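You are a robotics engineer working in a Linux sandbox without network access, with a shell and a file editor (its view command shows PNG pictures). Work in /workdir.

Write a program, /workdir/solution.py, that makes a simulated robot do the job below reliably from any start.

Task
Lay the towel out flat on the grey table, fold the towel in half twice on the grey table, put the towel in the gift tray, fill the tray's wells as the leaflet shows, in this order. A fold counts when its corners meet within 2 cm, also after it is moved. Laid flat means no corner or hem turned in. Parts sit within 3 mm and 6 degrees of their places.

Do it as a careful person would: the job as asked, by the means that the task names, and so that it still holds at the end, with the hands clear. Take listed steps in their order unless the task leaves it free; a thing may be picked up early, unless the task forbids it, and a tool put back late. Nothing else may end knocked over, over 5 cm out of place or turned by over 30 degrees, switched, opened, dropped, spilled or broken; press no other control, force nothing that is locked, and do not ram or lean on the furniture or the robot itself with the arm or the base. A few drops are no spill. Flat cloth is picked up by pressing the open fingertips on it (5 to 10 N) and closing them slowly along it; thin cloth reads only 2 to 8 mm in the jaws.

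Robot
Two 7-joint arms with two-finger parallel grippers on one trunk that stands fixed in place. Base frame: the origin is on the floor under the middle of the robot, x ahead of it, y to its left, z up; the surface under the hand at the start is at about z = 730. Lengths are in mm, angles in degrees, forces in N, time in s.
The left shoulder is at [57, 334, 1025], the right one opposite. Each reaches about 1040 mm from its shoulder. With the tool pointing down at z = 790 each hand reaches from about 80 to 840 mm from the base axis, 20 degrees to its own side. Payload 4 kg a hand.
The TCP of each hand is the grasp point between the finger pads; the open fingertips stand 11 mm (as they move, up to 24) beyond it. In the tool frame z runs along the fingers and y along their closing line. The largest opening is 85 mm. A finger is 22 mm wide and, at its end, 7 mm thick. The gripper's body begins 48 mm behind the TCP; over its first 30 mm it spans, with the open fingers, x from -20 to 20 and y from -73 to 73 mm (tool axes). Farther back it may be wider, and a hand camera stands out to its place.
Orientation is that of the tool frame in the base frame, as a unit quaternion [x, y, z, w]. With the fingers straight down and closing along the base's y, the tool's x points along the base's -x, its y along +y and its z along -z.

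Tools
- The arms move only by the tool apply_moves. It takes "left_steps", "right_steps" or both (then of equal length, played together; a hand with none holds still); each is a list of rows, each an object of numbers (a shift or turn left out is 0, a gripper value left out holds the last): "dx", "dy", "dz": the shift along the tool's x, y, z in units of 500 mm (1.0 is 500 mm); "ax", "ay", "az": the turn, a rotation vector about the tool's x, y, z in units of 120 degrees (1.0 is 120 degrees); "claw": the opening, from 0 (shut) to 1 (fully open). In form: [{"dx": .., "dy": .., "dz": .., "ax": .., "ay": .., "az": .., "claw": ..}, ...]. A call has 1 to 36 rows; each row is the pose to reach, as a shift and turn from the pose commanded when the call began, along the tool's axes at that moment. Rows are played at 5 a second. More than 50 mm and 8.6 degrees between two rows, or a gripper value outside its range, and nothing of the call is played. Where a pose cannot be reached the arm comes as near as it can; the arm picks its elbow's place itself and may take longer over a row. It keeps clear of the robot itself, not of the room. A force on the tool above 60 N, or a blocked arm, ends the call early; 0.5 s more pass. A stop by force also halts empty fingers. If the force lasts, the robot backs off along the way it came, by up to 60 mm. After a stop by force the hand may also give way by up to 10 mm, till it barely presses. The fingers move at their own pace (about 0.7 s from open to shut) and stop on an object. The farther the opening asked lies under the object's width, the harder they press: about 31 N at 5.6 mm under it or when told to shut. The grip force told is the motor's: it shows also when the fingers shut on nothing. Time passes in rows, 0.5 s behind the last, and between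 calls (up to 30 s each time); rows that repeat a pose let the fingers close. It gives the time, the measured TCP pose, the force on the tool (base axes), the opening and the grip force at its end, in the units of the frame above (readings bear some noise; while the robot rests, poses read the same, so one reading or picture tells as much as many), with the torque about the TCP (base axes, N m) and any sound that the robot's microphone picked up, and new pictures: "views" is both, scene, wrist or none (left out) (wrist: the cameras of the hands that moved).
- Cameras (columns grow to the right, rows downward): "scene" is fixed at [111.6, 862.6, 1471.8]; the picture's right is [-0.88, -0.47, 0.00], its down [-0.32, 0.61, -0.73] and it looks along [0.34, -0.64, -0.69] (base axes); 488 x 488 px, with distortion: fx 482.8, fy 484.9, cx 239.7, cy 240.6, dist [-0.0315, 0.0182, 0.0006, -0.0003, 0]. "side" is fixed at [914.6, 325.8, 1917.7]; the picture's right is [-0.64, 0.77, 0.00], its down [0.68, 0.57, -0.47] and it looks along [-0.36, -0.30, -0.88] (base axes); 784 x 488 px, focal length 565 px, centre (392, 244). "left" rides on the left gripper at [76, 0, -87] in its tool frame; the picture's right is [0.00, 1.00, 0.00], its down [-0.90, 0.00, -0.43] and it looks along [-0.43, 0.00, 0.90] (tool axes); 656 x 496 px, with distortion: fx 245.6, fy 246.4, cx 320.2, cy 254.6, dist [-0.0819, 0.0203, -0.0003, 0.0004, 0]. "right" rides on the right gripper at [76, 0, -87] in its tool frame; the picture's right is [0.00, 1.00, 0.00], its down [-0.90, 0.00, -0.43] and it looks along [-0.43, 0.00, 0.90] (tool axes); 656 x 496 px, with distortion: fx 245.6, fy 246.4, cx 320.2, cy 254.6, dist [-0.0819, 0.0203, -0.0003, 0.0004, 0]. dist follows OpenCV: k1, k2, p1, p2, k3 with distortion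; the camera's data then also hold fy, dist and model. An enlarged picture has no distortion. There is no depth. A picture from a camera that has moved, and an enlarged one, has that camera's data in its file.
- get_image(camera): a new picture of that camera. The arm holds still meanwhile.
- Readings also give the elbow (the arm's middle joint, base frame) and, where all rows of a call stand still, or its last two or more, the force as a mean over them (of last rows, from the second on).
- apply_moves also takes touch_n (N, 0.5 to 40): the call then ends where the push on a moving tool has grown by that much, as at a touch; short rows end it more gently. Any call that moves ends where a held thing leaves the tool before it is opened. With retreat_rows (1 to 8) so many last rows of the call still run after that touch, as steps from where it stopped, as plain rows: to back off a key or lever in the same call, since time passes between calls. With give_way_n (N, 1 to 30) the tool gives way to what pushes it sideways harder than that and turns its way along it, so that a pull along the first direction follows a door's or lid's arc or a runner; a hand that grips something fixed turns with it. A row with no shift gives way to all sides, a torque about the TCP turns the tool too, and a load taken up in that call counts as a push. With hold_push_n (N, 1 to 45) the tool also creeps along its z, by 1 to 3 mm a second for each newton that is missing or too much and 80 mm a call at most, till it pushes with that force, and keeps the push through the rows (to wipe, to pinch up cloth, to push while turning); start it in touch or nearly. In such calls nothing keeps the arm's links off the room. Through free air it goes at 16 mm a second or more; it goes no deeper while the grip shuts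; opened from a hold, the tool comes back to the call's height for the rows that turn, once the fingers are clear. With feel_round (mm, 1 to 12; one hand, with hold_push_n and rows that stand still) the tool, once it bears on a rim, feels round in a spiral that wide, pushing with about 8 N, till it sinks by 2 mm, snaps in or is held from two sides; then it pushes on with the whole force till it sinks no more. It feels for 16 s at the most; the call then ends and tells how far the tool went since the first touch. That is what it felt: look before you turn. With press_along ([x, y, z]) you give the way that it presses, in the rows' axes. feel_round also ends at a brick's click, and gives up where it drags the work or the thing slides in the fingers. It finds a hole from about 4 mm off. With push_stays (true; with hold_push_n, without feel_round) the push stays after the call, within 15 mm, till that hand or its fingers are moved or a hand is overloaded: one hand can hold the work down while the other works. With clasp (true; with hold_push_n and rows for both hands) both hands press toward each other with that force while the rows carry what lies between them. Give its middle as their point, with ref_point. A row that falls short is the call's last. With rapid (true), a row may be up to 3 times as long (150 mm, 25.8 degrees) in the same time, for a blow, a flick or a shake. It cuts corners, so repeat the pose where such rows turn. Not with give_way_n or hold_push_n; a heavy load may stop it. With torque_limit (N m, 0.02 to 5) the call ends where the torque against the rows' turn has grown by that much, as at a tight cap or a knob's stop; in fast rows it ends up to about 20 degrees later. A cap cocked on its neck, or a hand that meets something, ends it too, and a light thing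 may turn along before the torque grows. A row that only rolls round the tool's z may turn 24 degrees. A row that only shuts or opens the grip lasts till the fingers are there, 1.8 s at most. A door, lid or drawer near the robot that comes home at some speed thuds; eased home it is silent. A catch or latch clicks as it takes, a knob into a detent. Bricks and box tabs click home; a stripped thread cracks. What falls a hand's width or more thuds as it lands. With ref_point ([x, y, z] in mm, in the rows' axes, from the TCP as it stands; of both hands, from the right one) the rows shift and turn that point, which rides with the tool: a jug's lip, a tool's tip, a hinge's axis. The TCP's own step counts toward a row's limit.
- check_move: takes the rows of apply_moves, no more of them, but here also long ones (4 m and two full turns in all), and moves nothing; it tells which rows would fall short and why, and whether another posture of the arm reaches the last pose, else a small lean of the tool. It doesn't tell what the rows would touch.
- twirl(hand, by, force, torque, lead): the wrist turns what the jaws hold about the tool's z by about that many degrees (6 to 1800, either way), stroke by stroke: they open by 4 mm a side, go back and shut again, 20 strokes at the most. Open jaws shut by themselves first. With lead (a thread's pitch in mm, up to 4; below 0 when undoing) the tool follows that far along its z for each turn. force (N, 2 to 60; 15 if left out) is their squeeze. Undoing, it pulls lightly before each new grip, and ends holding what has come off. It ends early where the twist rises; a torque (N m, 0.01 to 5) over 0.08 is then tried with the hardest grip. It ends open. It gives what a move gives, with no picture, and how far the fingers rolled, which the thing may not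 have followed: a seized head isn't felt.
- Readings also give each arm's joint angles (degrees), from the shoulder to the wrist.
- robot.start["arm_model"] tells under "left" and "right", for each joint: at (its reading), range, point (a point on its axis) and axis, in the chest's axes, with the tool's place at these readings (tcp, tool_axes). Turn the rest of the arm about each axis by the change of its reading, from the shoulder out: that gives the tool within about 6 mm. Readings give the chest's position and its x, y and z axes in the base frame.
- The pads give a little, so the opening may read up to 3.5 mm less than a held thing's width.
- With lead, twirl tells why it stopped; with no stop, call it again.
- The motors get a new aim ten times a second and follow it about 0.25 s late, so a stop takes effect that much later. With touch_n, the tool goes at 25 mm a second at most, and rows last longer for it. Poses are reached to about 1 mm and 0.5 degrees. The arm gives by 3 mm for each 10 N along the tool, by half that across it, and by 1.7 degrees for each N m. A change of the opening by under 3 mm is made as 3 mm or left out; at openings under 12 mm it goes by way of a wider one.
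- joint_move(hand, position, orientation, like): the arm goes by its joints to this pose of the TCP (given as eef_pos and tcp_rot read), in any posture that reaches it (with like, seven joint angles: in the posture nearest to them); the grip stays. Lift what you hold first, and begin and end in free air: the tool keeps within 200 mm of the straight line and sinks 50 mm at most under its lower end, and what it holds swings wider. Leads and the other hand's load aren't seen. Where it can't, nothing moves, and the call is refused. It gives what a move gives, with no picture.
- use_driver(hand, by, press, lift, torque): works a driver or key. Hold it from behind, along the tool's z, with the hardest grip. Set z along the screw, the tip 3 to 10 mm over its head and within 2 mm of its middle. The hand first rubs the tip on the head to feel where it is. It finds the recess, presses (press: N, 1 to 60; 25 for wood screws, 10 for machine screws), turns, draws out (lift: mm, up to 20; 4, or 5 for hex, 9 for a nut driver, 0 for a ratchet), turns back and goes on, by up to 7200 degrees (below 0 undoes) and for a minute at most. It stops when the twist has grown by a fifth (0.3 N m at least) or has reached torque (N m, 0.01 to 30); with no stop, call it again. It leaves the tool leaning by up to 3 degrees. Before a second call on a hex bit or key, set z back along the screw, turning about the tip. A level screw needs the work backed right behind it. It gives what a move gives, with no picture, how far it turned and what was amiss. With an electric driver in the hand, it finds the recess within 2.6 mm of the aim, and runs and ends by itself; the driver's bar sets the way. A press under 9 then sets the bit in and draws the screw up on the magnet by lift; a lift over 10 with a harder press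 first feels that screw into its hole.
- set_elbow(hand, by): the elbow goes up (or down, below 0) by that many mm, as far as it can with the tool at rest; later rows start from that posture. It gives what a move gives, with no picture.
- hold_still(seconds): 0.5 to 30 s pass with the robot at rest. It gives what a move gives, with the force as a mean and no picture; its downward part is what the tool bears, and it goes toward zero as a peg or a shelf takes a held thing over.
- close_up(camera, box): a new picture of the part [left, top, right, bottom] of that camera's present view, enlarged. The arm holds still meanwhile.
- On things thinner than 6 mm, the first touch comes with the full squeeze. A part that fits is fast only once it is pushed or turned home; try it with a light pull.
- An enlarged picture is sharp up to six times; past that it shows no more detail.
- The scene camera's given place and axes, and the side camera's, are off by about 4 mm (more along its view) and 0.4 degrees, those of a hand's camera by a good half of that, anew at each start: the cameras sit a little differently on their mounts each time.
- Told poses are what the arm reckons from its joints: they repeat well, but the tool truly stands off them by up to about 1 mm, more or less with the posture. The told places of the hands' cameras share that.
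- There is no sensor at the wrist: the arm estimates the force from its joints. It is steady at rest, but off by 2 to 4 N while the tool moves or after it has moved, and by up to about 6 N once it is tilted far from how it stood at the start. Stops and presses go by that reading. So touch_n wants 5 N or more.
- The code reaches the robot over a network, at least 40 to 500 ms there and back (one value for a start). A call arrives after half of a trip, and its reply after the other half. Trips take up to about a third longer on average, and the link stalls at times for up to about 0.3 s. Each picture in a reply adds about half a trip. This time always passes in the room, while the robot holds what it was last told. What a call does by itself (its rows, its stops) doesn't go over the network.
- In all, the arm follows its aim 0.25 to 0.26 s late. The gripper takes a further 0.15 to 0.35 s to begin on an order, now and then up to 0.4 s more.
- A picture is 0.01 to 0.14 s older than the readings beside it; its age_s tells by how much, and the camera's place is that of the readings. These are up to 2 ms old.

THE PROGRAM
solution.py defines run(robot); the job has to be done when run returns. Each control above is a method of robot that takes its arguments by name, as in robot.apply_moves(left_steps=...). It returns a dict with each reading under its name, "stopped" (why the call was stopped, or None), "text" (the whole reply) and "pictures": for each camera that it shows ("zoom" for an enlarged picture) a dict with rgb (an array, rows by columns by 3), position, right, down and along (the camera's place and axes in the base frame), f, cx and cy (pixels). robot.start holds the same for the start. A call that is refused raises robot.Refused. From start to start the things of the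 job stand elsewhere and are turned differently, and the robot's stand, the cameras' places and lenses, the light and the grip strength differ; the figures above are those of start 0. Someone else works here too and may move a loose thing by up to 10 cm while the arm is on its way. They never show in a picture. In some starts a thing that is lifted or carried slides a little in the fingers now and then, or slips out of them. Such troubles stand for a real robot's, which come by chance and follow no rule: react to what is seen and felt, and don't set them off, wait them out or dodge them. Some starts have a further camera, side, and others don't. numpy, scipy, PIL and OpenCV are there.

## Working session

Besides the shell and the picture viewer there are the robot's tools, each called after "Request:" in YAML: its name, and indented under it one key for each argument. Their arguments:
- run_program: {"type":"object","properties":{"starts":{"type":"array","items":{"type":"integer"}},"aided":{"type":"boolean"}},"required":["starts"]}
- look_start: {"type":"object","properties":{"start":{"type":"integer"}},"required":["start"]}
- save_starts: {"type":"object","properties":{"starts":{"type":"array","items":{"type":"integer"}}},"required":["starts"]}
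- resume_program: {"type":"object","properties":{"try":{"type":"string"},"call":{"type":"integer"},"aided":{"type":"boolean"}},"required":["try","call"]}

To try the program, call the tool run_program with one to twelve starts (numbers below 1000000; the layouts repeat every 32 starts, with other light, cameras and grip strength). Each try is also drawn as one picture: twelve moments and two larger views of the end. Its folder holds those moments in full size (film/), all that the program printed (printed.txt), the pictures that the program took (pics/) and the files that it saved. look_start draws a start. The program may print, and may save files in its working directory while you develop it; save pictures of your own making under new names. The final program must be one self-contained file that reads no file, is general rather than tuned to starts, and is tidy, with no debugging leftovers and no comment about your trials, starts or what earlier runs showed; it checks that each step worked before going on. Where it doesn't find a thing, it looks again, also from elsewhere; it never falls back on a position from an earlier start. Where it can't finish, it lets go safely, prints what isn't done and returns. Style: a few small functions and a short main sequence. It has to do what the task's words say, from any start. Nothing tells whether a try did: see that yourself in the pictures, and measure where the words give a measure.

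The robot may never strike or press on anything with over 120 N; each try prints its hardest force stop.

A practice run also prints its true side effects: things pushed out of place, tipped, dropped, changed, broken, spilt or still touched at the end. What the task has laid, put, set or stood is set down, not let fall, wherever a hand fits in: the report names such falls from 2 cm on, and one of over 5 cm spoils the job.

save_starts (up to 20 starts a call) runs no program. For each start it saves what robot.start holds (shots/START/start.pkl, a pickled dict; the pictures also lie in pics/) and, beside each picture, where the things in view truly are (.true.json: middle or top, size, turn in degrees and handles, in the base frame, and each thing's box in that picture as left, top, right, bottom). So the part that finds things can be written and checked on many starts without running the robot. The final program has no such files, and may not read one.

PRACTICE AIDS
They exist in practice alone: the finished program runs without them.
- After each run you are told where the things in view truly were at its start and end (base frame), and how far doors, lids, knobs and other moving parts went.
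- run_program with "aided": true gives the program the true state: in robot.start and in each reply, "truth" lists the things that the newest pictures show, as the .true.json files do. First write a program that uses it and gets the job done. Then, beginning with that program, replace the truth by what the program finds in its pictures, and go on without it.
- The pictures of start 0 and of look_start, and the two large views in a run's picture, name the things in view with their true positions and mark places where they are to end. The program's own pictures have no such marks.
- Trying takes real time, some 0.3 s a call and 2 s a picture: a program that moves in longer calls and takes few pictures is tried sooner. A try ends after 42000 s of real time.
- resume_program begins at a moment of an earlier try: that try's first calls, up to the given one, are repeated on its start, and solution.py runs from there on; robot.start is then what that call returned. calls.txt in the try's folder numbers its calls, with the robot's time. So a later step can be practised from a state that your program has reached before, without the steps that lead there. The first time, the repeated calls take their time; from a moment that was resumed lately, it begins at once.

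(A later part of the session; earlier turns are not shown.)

View /workdir/dev/m.png

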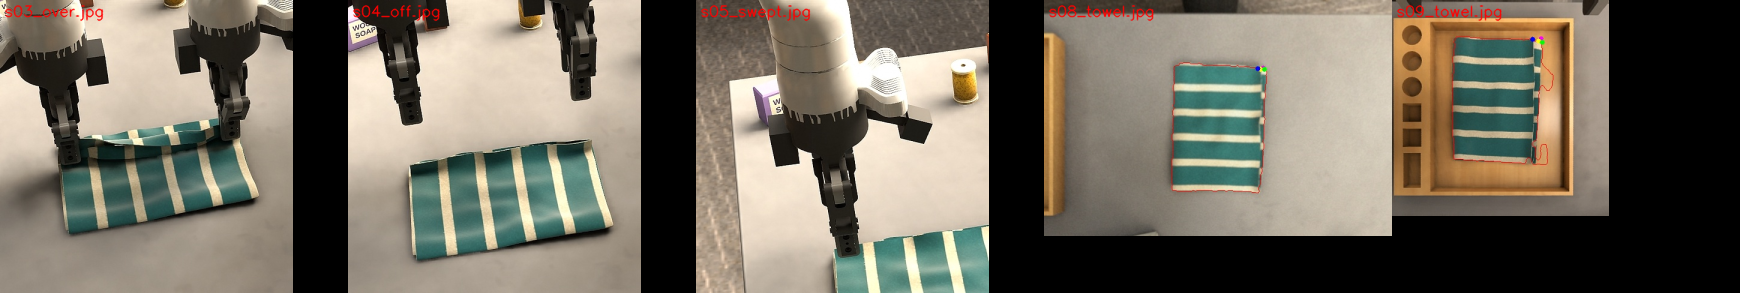

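```bash
cd /workdir; wc -l src/*; cat src/c_cloth.py
```

```text
  325 src/a_core.py
  118 src/b_site.py
  481 src/c_cloth.py
  143 src/d_seeparts.py
  289 src/e_parts.py
   33 src/f_main.py
 1389 total
# ---------------------------------------------------------------- seeing the towel

TOWEL = np.array([293, 410])
CORNERS = np.array([[-1, -1], [1, -1], [1, 1], [-1, 1]])


class Towel:
    """The towel's outline on a level plane."""

    def __init__(self, cam, low, high, z=TABLE + 3):
        self.plan = Plan(cam, low, high, z)
        maps = tints(self.plan.rgb)
        self.teal = morph((maps[1] < -.3) & (maps[2] > -.25) & self.plan.seen, cv2.MORPH_OPEN, 1)
        bodies = blobs(morph(self.teal, cv2.MORPH_CLOSE, 11), 3000)
        self.mask = None
        if bodies:
            self.trace(bodies[0], maps)

    def trace(self, body, maps):
        """Adds the pale stripes and hems to the teal body."""
        around = morph(body, cv2.MORPH_DILATE, 30)
        table = ~morph(body, cv2.MORPH_DILATE, 12) & (abs(maps[1:]) < .2).all(0)
        _, red, blue = (image - blurred(image * table, 20) / (blurred(table, 20) + 1e-6) for image in maps)
        narrow = morph(maps[0], cv2.MORPH_TOPHAT, 12)
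        stripes = (narrow > .13) & (maps[0] > .12) | (narrow - blue > .17) & (blue < -.05) & (narrow > .03)
        mask = around & ((red < -.17) & (blue > -.25) | stripes & (blue > -.35) & (red < .15))
        mask = morph(morph(mask, cv2.MORPH_CLOSE, 3), cv2.MORPH_OPEN, 2) | morph(body, cv2.MORPH_ERODE, 4)
        self.body, self.mask = body, ndimage.binary_fill_holes(blobs(mask)[0])
        self.ring = self.plan.places(outline(self.mask))
        self.middle = self.plan.xy[self.mask].mean(0)
        self.share = self.mask.sum() / TOWEL.prod()
        dy, dx = np.gradient(blurred(self.teal, 1.5))
        ways = (dx + 1j * dy) ** 2 * morph(self.mask, cv2.MORPH_ERODE, 5)
        self.grain = [blurred(part, 7) for part in (ways.real, ways.imag, abs(ways))]

    def spot(self, site, tip, along, depth):
        """Where to pinch close to a tip so that both fingers, closing across a way, bear on cloth."""
        grid = np.dstack(np.meshgrid(np.arange(-34, 35), np.arange(-34, 35)))
        patch = (abs(grid @ along) < 13) & (abs(grid @ across(along)) < 31)
        cover = cv2.filter2D(self.mask.astype(np.float32), -1, patch / patch.sum())
        x, y = np.moveaxis(self.plan.xy, -1, 0)
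        free = self.mask & (x > site.near + 15) & (x < site.far) & (y > site.right + 28 + 22 * abs(along[0]))
        merit = cover - .008 * abs(length(self.plan.xy - tip) - depth) + 9 * free
        return self.plan.xy.reshape(-1, 2)[merit.argmax()]

    def tips(self):
        return cv2.approxPolyDP(cv2.convexHull(self.ring.astype(np.float32)), 5, True)[:, 0].astype(float)

    def hem_share(self, tips):
        """How much of the line between two tips the stripes meet squarely, as they do a long hem that lies on top."""
        along = unit(tips[1] - tips[0])
        band = np.linspace(*tips, 40)[:, None] + np.outer(np.arange(-24, 25, 6), across(along))
        real, imag, total = (self.plan.at(image, band) for image in self.grain)
        return (((real - 1j * imag) * (along @ (1, 1j)) ** 2).real > .75 * total + .001).any(1).mean()

    def corners(self):
        """Where the sides of a four-sided outline meet, from the near right corner on by the far right one."""
        frame = turning(nearest(cv2.minAreaRect(self.ring.astype(np.float32))[2], 0, 90))
        corners = []
        for signs in CORNERS:
            local = self.ring @ frame * signs
            away, lines = local.max(0) - local, []
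            for k in (0, 1):
                side = (away[:, k] > np.maximum(away[:, 1 - k], 15)) & (away[:, k] < 100) & (away[:, 1 - k] < 70)
                lines.append(cv2.fitLine(self.ring[side].astype(np.float32), cv2.DIST_L1, 0, .01, .01).reshape(2, 2)
                             if side.sum() > 10 else np.array([frame[:, k], self.middle]))
            normals = np.array([across(way) for way, _ in lines])
            corners.append(np.linalg.lstsq(normals, [n @ line[1] for n, line in zip(normals, lines)], rcond=None)[0])
        return np.array(corners)

    def is_oblong(self, size, under, over, sharp=12):
        """Whether the outline has four sharp corners and sides of about these lengths."""
        corners = self.corners()
        excess = length(corners - np.roll(corners, -1, 0)) - np.tile(size, 2)
        blunt = max(length(self.ring - corner).min() for corner in corners)
        return -under < excess.min() and excess.max() < over and blunt < sharp

    def overhangs(self):
        """How far a folded towel stands out past its top layer's first pale band, on the right and on the left."""
        right, left = self.corners()[[0, 3]]
        inward, pale, found = np.outer(np.arange(-4, 42), across(unit(right - left))), self.mask & ~self.teal, []
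        for end, other in ((right, left), (left, right)):
            along = end + np.outer(np.arange(-12, 38, .5), unit(other - end))
            bands = ndimage.uniform_filter1d(self.plan.at(pale, along[:, None] + inward), 5, axis=1)
            first = np.argmax(bands[64:].mean(0) - .004 * np.arange(len(inward)))
            found.append((bands[:, first] < .5).sum() / 2 - 12)
        return np.array(found)

    def skew(self):
        """How far left of the lower layer the top one ends, when the towel is folded once."""
        seen = self.overhangs() @ (1, -1)
        return (seen + np.sign(seen) * max(0, length(np.subtract(*self.corners()[[0, 3]])) - TOWEL[0] - 2)) / 2


def see_towel(hands, site, height=430, turn=0):
    """The towel on the table, looked for farther afield if it is not where it is worked on."""
    for wider, aside in ((0, 0), (90, 0), (90, 220)):
        low, high = (site.near - 20, site.right - 30 + aside), (site.far + 30 + wider, site.right + 550 + aside)
        towel = Towel(hands.look("left" if low[1] > -275 else "right", low, high, height, turn=turn), low, high)
        if towel.mask is not None:
            return towel
    raise Failed("the towel was not found on the table")


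def two_views(hands, site):
    """The towel as seen with the hand turned both ways, which evens out how its camera is mounted."""
    return [see_towel(hands, site, 480, turn) for turn in (-90, 90)]


def best_tips(towel, side):
    """The two tips that likeliest end a long hem, rather on a given side, and how much of that hem shows.

    Where no hem shows, they are the tips farthest apart.
    """
    pairs = [np.array(tips) for tips in itertools.combinations(towel.tips(), 2)]
    spans = np.array([length(first - second) for first, second in pairs])
    shown = np.array([towel.hem_share(tips) for tips in pairs]) * (spans > 240)
    sides = (np.mean(pairs, axis=1) - towel.middle) @ side
    k = np.argmax(np.minimum(shown, .8) - abs(spans - 405) / 400 + sides / 3000 - (shown < .4))
    return (pairs[k], shown[k]) if shown[k] >= .4 else (pairs[spans.argmax()], 0)


# ---------------------------------------------------------------- handling the towel

def on_cloth(hand, xy, up, yaw, lean=(0, 0)):
    """The pose with both fingertips this far above the table; it leans only across their closing line."""
    p = in_reach(hand, pose(xy, TABLE + up, yaw, lean), heading(yaw))
    return shifted(p, z=6 * np.sin(np.radians(length(p[4:]))))


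def pair_of(first, second, up, bound_for=None):
    """Poses for the hands at two places, closing across the line between them; close together, they keep back to back."""
    out, y = unit(first - second), (first + (second if bound_for is None else bound_for))[1]
    if (out[1] if abs(out[1]) > .35 else out[0] * y) < 0:
        first, second, out = second, first, -out
    span, poses = length(first - second), {}
    for hand, xy, way in (("left", first, -out), ("right", second, out)):
        easy = easy_yaw(hand, xy)
        yaw = nearest(bearing(way), easy)
        if span > 240 or abs(yaw - easy) > 165:
            yaw = nearest(yaw, easy + (nearest(bearing(out), 90) - 90) / 2, 180)
        poses[hand] = on_cloth(hand, xy, up, yaw, 7 * way * (span < 170))
    return poses


def holding(hands):
    return [hand for hand in BOTH if 1 < hands.width(hand) < 15]


def closing(spot, openings, way=0 * X, lower=0):
    """Poses that keep the fingertips on the cloth as they shut or part.

    Where a way is given, the finger on that side rests at the spot and the other one moves, that much lower.
    """
    for k, opening in enumerate(openings):
        short = np.hypot(57, 5.5) - np.sqrt(57 ** 2 - (opening / 2 - 5.5) ** 2)     # parted fingers reach less far
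        tilt = lower * min(1 / (opening + 7), .05)
        shift = -way * opening / 2 if way.any() else k % 2 * 1.5 * heading(spot[3])
        yield spot + pose(shift, -short - tilt * opening / 2, 0, np.degrees(tilt) * way)


def pinch(hands, spots, opening=48, *scoop):
    """Presses the fingertips on the cloth and shuts them slowly; returns whether all these hands hold it."""
    openings = np.linspace(opening, 0, opening // 4 + 1)
    ways = {hand: list(closing(spot, openings, *scoop)) for hand, spot in spots.items()}
    if hands.travel({hand: shifted(way[0], z=45) for hand, way in ways.items()}, claw=opening):
        return False
    if hands.move({hand: [shifted(way[0], z=up) for up in (22, 8, 3, 0)] for hand, way in ways.items()}, step=25, wait=2):
        return False
    hands.play({hand: way[1:] for hand, way in ways.items()}, openings[1:], {})
    hands.grip(spots, 0)
    return set(spots) <= set(holding(hands))


def let_go(hands, which, opening=40):
    hands.move({hand: hands.aim[hand] for hand in which}, claw=opening)
    hands.lift([hand for hand in which if hands.aim[hand][2] < TABLE + 200], 70, step=25)


def take_tips(hands, site, towel, tips):
    for depth, up in ((0, -1.5), (35, -3)):
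        spots = pair_of(*(towel.spot(site, tip, unit(tips[0] - tips[1]), depth) for tip in tips), up)
        if length(spots["left"][:2] - spots["right"][:2]) < 120 or not all(map(reaches, BOTH, spots.values())):
            return False
        if pinch(hands, spots):
            return True
        let_go(hands, BOTH)
    return False


def gap_of(hands):
    return hands.aim["left"][:2] - hands.aim["right"][:2]


def middle_of(hands):
    return (hands.aim["left"][:2] + hands.aim["right"][:2]) / 2


def lead(hands, path, step=25, rigid=False, wait=0):
    """Leads both hands along (middle, height, gap from the right hand to the left one, and maybe a lean along x).

    Led rigidly, they keep their leans along the gap.
    """
    ways, before = {hand: [] for hand in BOTH}, unit(gap_of(hands))
    for (middle, up, gap, *lean), hand in itertools.product(path, BOTH):
        yaw = hands.aim[hand][3] + nearest(bearing(gap) - bearing(before), 0)
        own = hands.aim[hand][4:] @ before if rigid else -7 * SIDE[hand] * (length(gap) < 170)
        p = pose(middle + SIDE[hand] * gap / 2, TABLE + up, yaw, sum(lean) * X + own * unit(gap))
        ways[hand].append(in_reach(hand, in_reach(hand, p, across(unit(gap)))))
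    return hands.move(ways, step=step, wait=wait)


def hang_up(hands, site):
    """Lifts the towel clear of the table, with the hands side by side."""
    gap, middle = gap_of(hands), middle_of(hands)
    turn = nearest(90 - bearing(gap), 0)
    return lead(hands, [(middle + t * (site.middle - middle), 100 + 250 * t, turning(t * turn) @ gap)
                        for t in (0, .33, .67, 1)], 35)


def stretch(hands, most):
    """Parts the hands step by step till the cloth begins to pull."""
    pulls = []
    while length(gap_of(hands)) < most and len(holding(hands)) == 2:
        if hands.move({hand: shifted(hands.aim[hand], 6 * SIDE[hand] * Y) for hand in BOTH}, wait=1):
            return
        pulls.append((hands.force("right") - hands.force("left"))[1] / 2)
        D.pulls.append('%d:%.1f'%(length(gap_of(hands)),pulls[-1]))
        if pulls[-1] > np.median(pulls) + 2.5:
            return


def lay_down(hands, site, to_edge):
    """Draws the hanging towel out on the table; the hem that hangs over the near edge cannot stay turned in."""
    gap = gap_of(hands)
    y = max(site.middle[1], min(site.right + 50 + gap[1] / 2, 345))
    if to_edge:
        path = ((340, 315, 0, 0), (340, 305, 0, 0), (340, 304, 0, 0), (330, 295, 0, 0), (240, 255, 0, 0), (150, 175, 0, 0),
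                (15, 25, 0, -12), (-10, 14, 0, -15))
    else:
        path = ((-25, 320, 0, 0), (-25, 240, 0, 0), (-25, 235, 0, 0), (70, 215, 0, 0), (283, 15, 0, 0), (303, 3, 40, 0))
    return lead(hands, [(np.array([site.near + x, y]), up, gap - slack * Y, lean) for x, up, slack, lean in path], 30)


def trail(hands, site, hand):
    """Lets the towel hang from one hand and lays it down, so that the corner that hung lowest comes to lie bare."""
    way, yaw = -SIDE[hand] * Y, nearest(90, easy_yaw(hand, site.middle), 180)
    path = [in_reach(hand, pose(site.middle + on * way, TABLE + up, yaw))
            for on, up in ((-230, 490), (-215, 420), (-140, 330), (150, 20), (170, 3))]
    let_go(hands, [OTHER[hand]])
    hands.travel({hand: hands.aim[hand], **hands.out_of_way(hand, path[-1][1])})
    hands.move({hand: path}, step=30)


def set_down(hands, site):
    """Lets go of the towel, lowering it onto the free table first if it hangs."""
    held = holding(hands)
    if any(hands.aim[hand][1] < site.right + 20 for hand in held):
        hands.lift(held, 80, step=20)
        by = site.right + 60 - min(hands.aim[hand][1] for hand in held)
        hands.move({hand: in_reach(hand, pose(hands.aim[hand][:2] + by * Y, *hands.aim[hand][2:4])) for hand in held}, step=20)
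    if any(hands.aim[hand][2] > TABLE + 20 for hand in held):
        hands.move({hand: in_reach(hand, pose(np.maximum(hands.aim[hand][:2], (site.near + 60, site.right + 40)),
                                              TABLE + 12, hands.aim[hand][3])) for hand in held}, step=20)
    let_go(hands, BOTH)


def shake_out(hands, site, towel):
    """Takes as few layers as it can at the near left tip and lets the others fall open."""
    tip = max(towel.tips(), key=lambda tip: tip[1] - 2 * tip[0])
    xy = towel.spot(site, tip, Y, 0)
    hand = "left" if xy[1] > -200 else "right"
    for up in (11, 8.5, 6, 3.5, 1, -2):
        if pinch(hands, {hand: on_cloth(hand, xy, up, nearest(90, easy_yaw(hand, xy), 180))}):
            trail(hands, site, hand)
            break
    set_down(hands, site)


def spread(hands, site, towel, tips, whole_hem):
    """Lifts the towel by two tips, draws them apart and lays it down."""
    if not take_tips(hands, site, towel, tips):
        return shake_out(hands, site, see_towel(hands, site))
    to_edge = whole_hem and (towel.middle - tips[0]) @ across(gap_of(hands)) < 0
    if not hang_up(hands, site):
        stretch(hands, length(gap_of(hands)) + 5 if whole_hem else 445)
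    if len(holding(hands)) == 2 and not lay_down(hands, site, to_edge):
        return let_go(hands, BOTH)
    if holding(hands):
        trail(hands, site, min(holding(hands), key=hands.width))
    set_down(hands, site)


def draw_in(hands, site, towel):
    """Slides a towel that hangs over the near edge onto the table, pressing on its far corners."""
    inner = towel.plan.xy[morph(towel.mask, cv2.MORPH_ERODE, 24)]
    spots = np.array([inner[np.argmax(inner @ (1, side))] for side in (.8, -.8)])
    if length(spots[0] - spots[1]) < 150:
        spots = towel.middle + np.array([75 * Y, -75 * Y])
    goals = spots + np.outer(np.clip(site.far - 42 - spots[:, 0], 5, 140), X)
    path = [pair_of(*xy, up) for xy, up in ((spots, 30), (spots, 15), (spots, 5), (spots, -2), (goals, -2), (goals, 15))]
    hands.travel(path[0], TABLE + 60, claw=30)
    hands.move({hand: [step[hand] for step in path[1:]] for hand in BOTH}, step=15)


def on_table(hands, site):
    """A view of the towel, after drawing in what hangs over the near edge."""
    towel = see_towel(hands, site)
    for _ in range(2):
        if towel.ring[:, 0].min() < site.near + 8 and towel.ring[:, 0].max() < site.far - 25:
            draw_in(hands, site, towel)
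            towel = see_towel(hands, site)
    return towel


def lay_flat(hands, site):
    """Spreads the towel pass by pass, and shakes it out where that leads nowhere."""
    blind = nearly = 0
    for _ in range(40):
        towel = on_table(hands, site)
        if towel.is_oblong(TOWEL, 12, 20, sharp=9):
            return
        tips, shown = best_tips(towel, X if nearly == 2 else -X)
        blind, nearly = 0 if shown else blind + 1, nearly + (towel.share > .85)
        if blind > 2 or nearly > 4 or towel.is_oblong(TOWEL[::-1] / 2, 25, 35, sharp=20):
            shake_out(hands, site, towel)
            blind = nearly = 0
        else:
            spread(hands, site, towel, tips, shown >= .6 and towel.share > .55 and length(tips[0] - tips[1]) > 340)
    raise Failed("the towel would not lie flat")


def draw_out(hands, way, goal, hang, path, step=18):
    """Lifts the pinched towel till it hangs, and draws it out along a way, the crease to a goal.

    The path gives distances before the goal, with heights. Returns whether both hands still hold the towel.
    """
    gap, middle = 1.01 * gap_of(hands), middle_of(hands)
    square = length(gap) * across(way) * np.sign(across(way) @ (unit(gap) + Y / 2))
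    turn = nearest(bearing(square) - bearing(gap), 0)
    rising = [(middle, hang / 2, gap)] + [(middle, hang, turning(t * turn) @ gap) for t in (0, .33, .67, 1)]
    landing = [(goal - way * back, up, square) for back, up in path]
    stopped = lead(hands, rising + landing[:1], rigid=True, wait=10) or lead(hands, landing[1:], step, rigid=True)
    return not stopped and len(holding(hands)) == 2


def slip_off(hands, way, opening, farther=0):
    """Opens the fingers while the hands move on, so that they do not push the cloth back, and lifts them."""
    on = np.append(np.array([.25, .5, .75, 1, 1]) * opening / 2, opening / 2 + np.linspace(0, farther, 3))
    hands.play({hand: [in_reach(hand, shifted(hands.aim[hand], by * way), way) for by in on] for hand in BOTH},
               4 + np.minimum(2 * on, opening), {})
    hands.lift(BOTH, 70, step=20)


def corners_of(views):
    return np.mean([towel.corners() for towel in views], axis=0)


def first_fold(hands, site):
    """Halves the towel's length; its ends go down past the table's edge first, so that they cannot turn in."""
    corners = corners_of(two_views(hands, site))
    ends = (corners[[0, 1]] + corners[[3, 2]]) / 2
    spots = pair_of(*(ends + np.outer((14, -14), unit(ends[1] - ends[0]))), -.5)
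    if not pinch(hands, spots) or max(map(hands.width, BOTH)) > 6:
        return False
    goal = np.array([site.far - 65, max(-100, site.right + (220 if site.right < 0 else 200))])
    edge = goal[0] - site.near
    if not draw_out(hands, X, goal, 227, ((edge + 25, 217), (edge + 25, 155), (edge - 60, 145), (20, 25), (0, 9))):
        return False
    slip_off(hands, X, 36)
    return True


def inside(edge, opposite, depth):
    """Two places just within the ends of an edge, this far toward the opposite edge."""
    inward = (opposite - edge) / length(opposite - edge)[:, None]
    return edge + np.outer((15, -15), unit(edge[1] - edge[0])) + depth * inward


def facing(edge, opposite):
    """The way square to an edge that leads toward the opposite one."""
    way = across(unit(edge[1] - edge[0]))
    return way * np.sign(way @ (opposite - edge)[0])


def lay_over(hands, targets):
    """Carries the held edge in a low arc to two places; returns whether both hands still hold it."""
    start, goal, gap = middle_of(hands), targets.mean(0), gap_of(hands)
    last = unit(targets[1] - targets[0]) * length(gap) * np.sign((targets[1] - targets[0]) @ gap)
    angles = np.array([20, 45, 70, 95, 120, 145, 165, 180])
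    arc = [(start + (1 - cos) / 2 * (goal - start), 78 * sin + angle / 15, gap + (1 - cos) / 2 * (last - gap))
           for angle, (cos, sin) in zip(angles, heading(angles).T)]
    return not lead(hands, arc, 20, rigid=True, wait=2) and len(holding(hands)) == 2


def sweep(hands, xy, way):
    """Smooths down an edge that stays bent up: one finger holds the cloth while the other sweeps along a way."""
    spots = {hand: on_cloth(hand, xy, 3.5, nearest(bearing(way) + 90, easy_yaw(hand, xy), 180)) for hand in BOTH}
    hand = min(BOTH, key=lambda hand: (not reaches(hand, spots[hand]), abs(length(xy - SHOULDER[hand][:2]) - 450)))
    openings = np.minimum(np.arange(4, 90, 5), 74)
    if not hands.travel({hand: shifted(spots[hand], z=35)}, claw=4):
        hands.move({hand: [shifted(spots[hand], z=8), spots[hand]]}, step=15, wait=2)
        hands.play({hand: list(closing(spots[hand], [4, *openings[:-1]], -way, -1.5))}, openings, {})
        hands.lift([hand], 45, step=25)


def second_fold(hands, site, views):
    """Halves the towel's width by laying one side on the other; returns the way that the new crease faces, or None.

    The lower layer has the longer way round the new crease, so the side where it stands out is the one lifted.
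    """
    leftward = site.right > 0 or np.mean([towel.skew() for towel in views]) * D.flip > -1
    edge, goal = corners_of(views)[np.array([[0, 1], [3, 2]])][::1 if leftward else -1]
    if not pinch(hands, pair_of(*inside(edge, goal, 42), -1, goal.mean(0)), 56, facing(edge, goal), 2.8):
        return None
    if not lay_over(hands, inside(goal, edge, 45)):
        return None
    slip_off(hands, -facing(goal, edge), 44, 24); state('off')
    for xy in inside(goal, edge, 55)[::-1]:
        sweep(hands, xy, -facing(goal, edge))
    return -Y if leftward else Y


def to_tray(hands, site, way):
    """Scoops up the last crease, which faces this way, lifts the towel over the rim and draws it out in the tray."""
    site.measure_tray(hands, 0)
    crease, hems = see_towel(hands, site).corners()[np.array([[0, 1], [3, 2]])][::1 if way[1] < 0 else -1]
    goal = site.in_tray(BED - 15 * X + 32 * way)
    if pinch(hands, pair_of(*inside(crease, hems, 56), .5, goal), 68, facing(crease, hems), 3.5):
        path = ((130, 150), (115, 105), (60, 60), (15, 30), (0, 19))
        if draw_out(hands, turning(site.tray[2]) @ way, goal, 160, path, 15):
            hands.move({hand: hands.aim[hand] for hand in BOTH}, claw=70, wait=2)
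            hands.lift(BOTH, 90, step=20)
    set_down(hands, site)
    return lies_in_tray(hands, site)


def fold_and_pack(hands, site):
    """Folds the flat towel twice and puts it in the tray; returns whether every step came out well."""
    if not first_fold(hands, site):
        return False
    views = two_views(hands, site)
    way = second_fold(hands, site, views) if views[0].is_oblong(TOWEL[::-1] / (2, 1), 9, 18) else None
    if way is None or not two_views(hands, site)[0].is_oblong(TOWEL[::-1] / 2, 12, 20):
        return False
    if to_tray(hands, site, way):
        return True
    out_of_tray(hands, site)
    return False


def towel_at_tray(hands, site):
    middle = site.in_tray(BED)
    return Towel(hands.look("right", middle - 180, middle + 180, 330), middle - 180, middle + 180, TRAY_FLOOR + 8)


def lies_in_tray(hands, site):
    towel = towel_at_tray(hands, site)
    if towel.mask is None:
        return False
    body = site.from_tray(towel.plan.xy[towel.body]) - BED
    sides = np.sort(cv2.minAreaRect(body.astype(np.float32))[1])
    D.sides = sides, abs(body).max(0)
    return (abs(body).max(0) < (142, 120)).all() and (sides > (130, 168)).all() and (sides < (172, 228)).all()


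def out_of_tray(hands, site):
    """Lifts a towel that lies badly in the tray, or on its rim, back onto the table."""
    towel = towel_at_tray(hands, site)
    if towel.mask is not None:
        places = towel.plan.xy[morph(towel.body, cv2.MORPH_ERODE, 8)]
        places = places[(abs(site.from_tray(places) - BED) < (95, 85)).all(-1)]
        if len(places):
            xy = places[places[:, 1].argmax()]
            if any(pinch(hands, {"right": on_cloth("right", xy, up, -90)}) for up in (10, 6)):
                hands.lift(["right"], 300, step=25)
                trail(hands, site, "right")
            set_down(hands, site)
            site.measure_tray(hands, 0)
```

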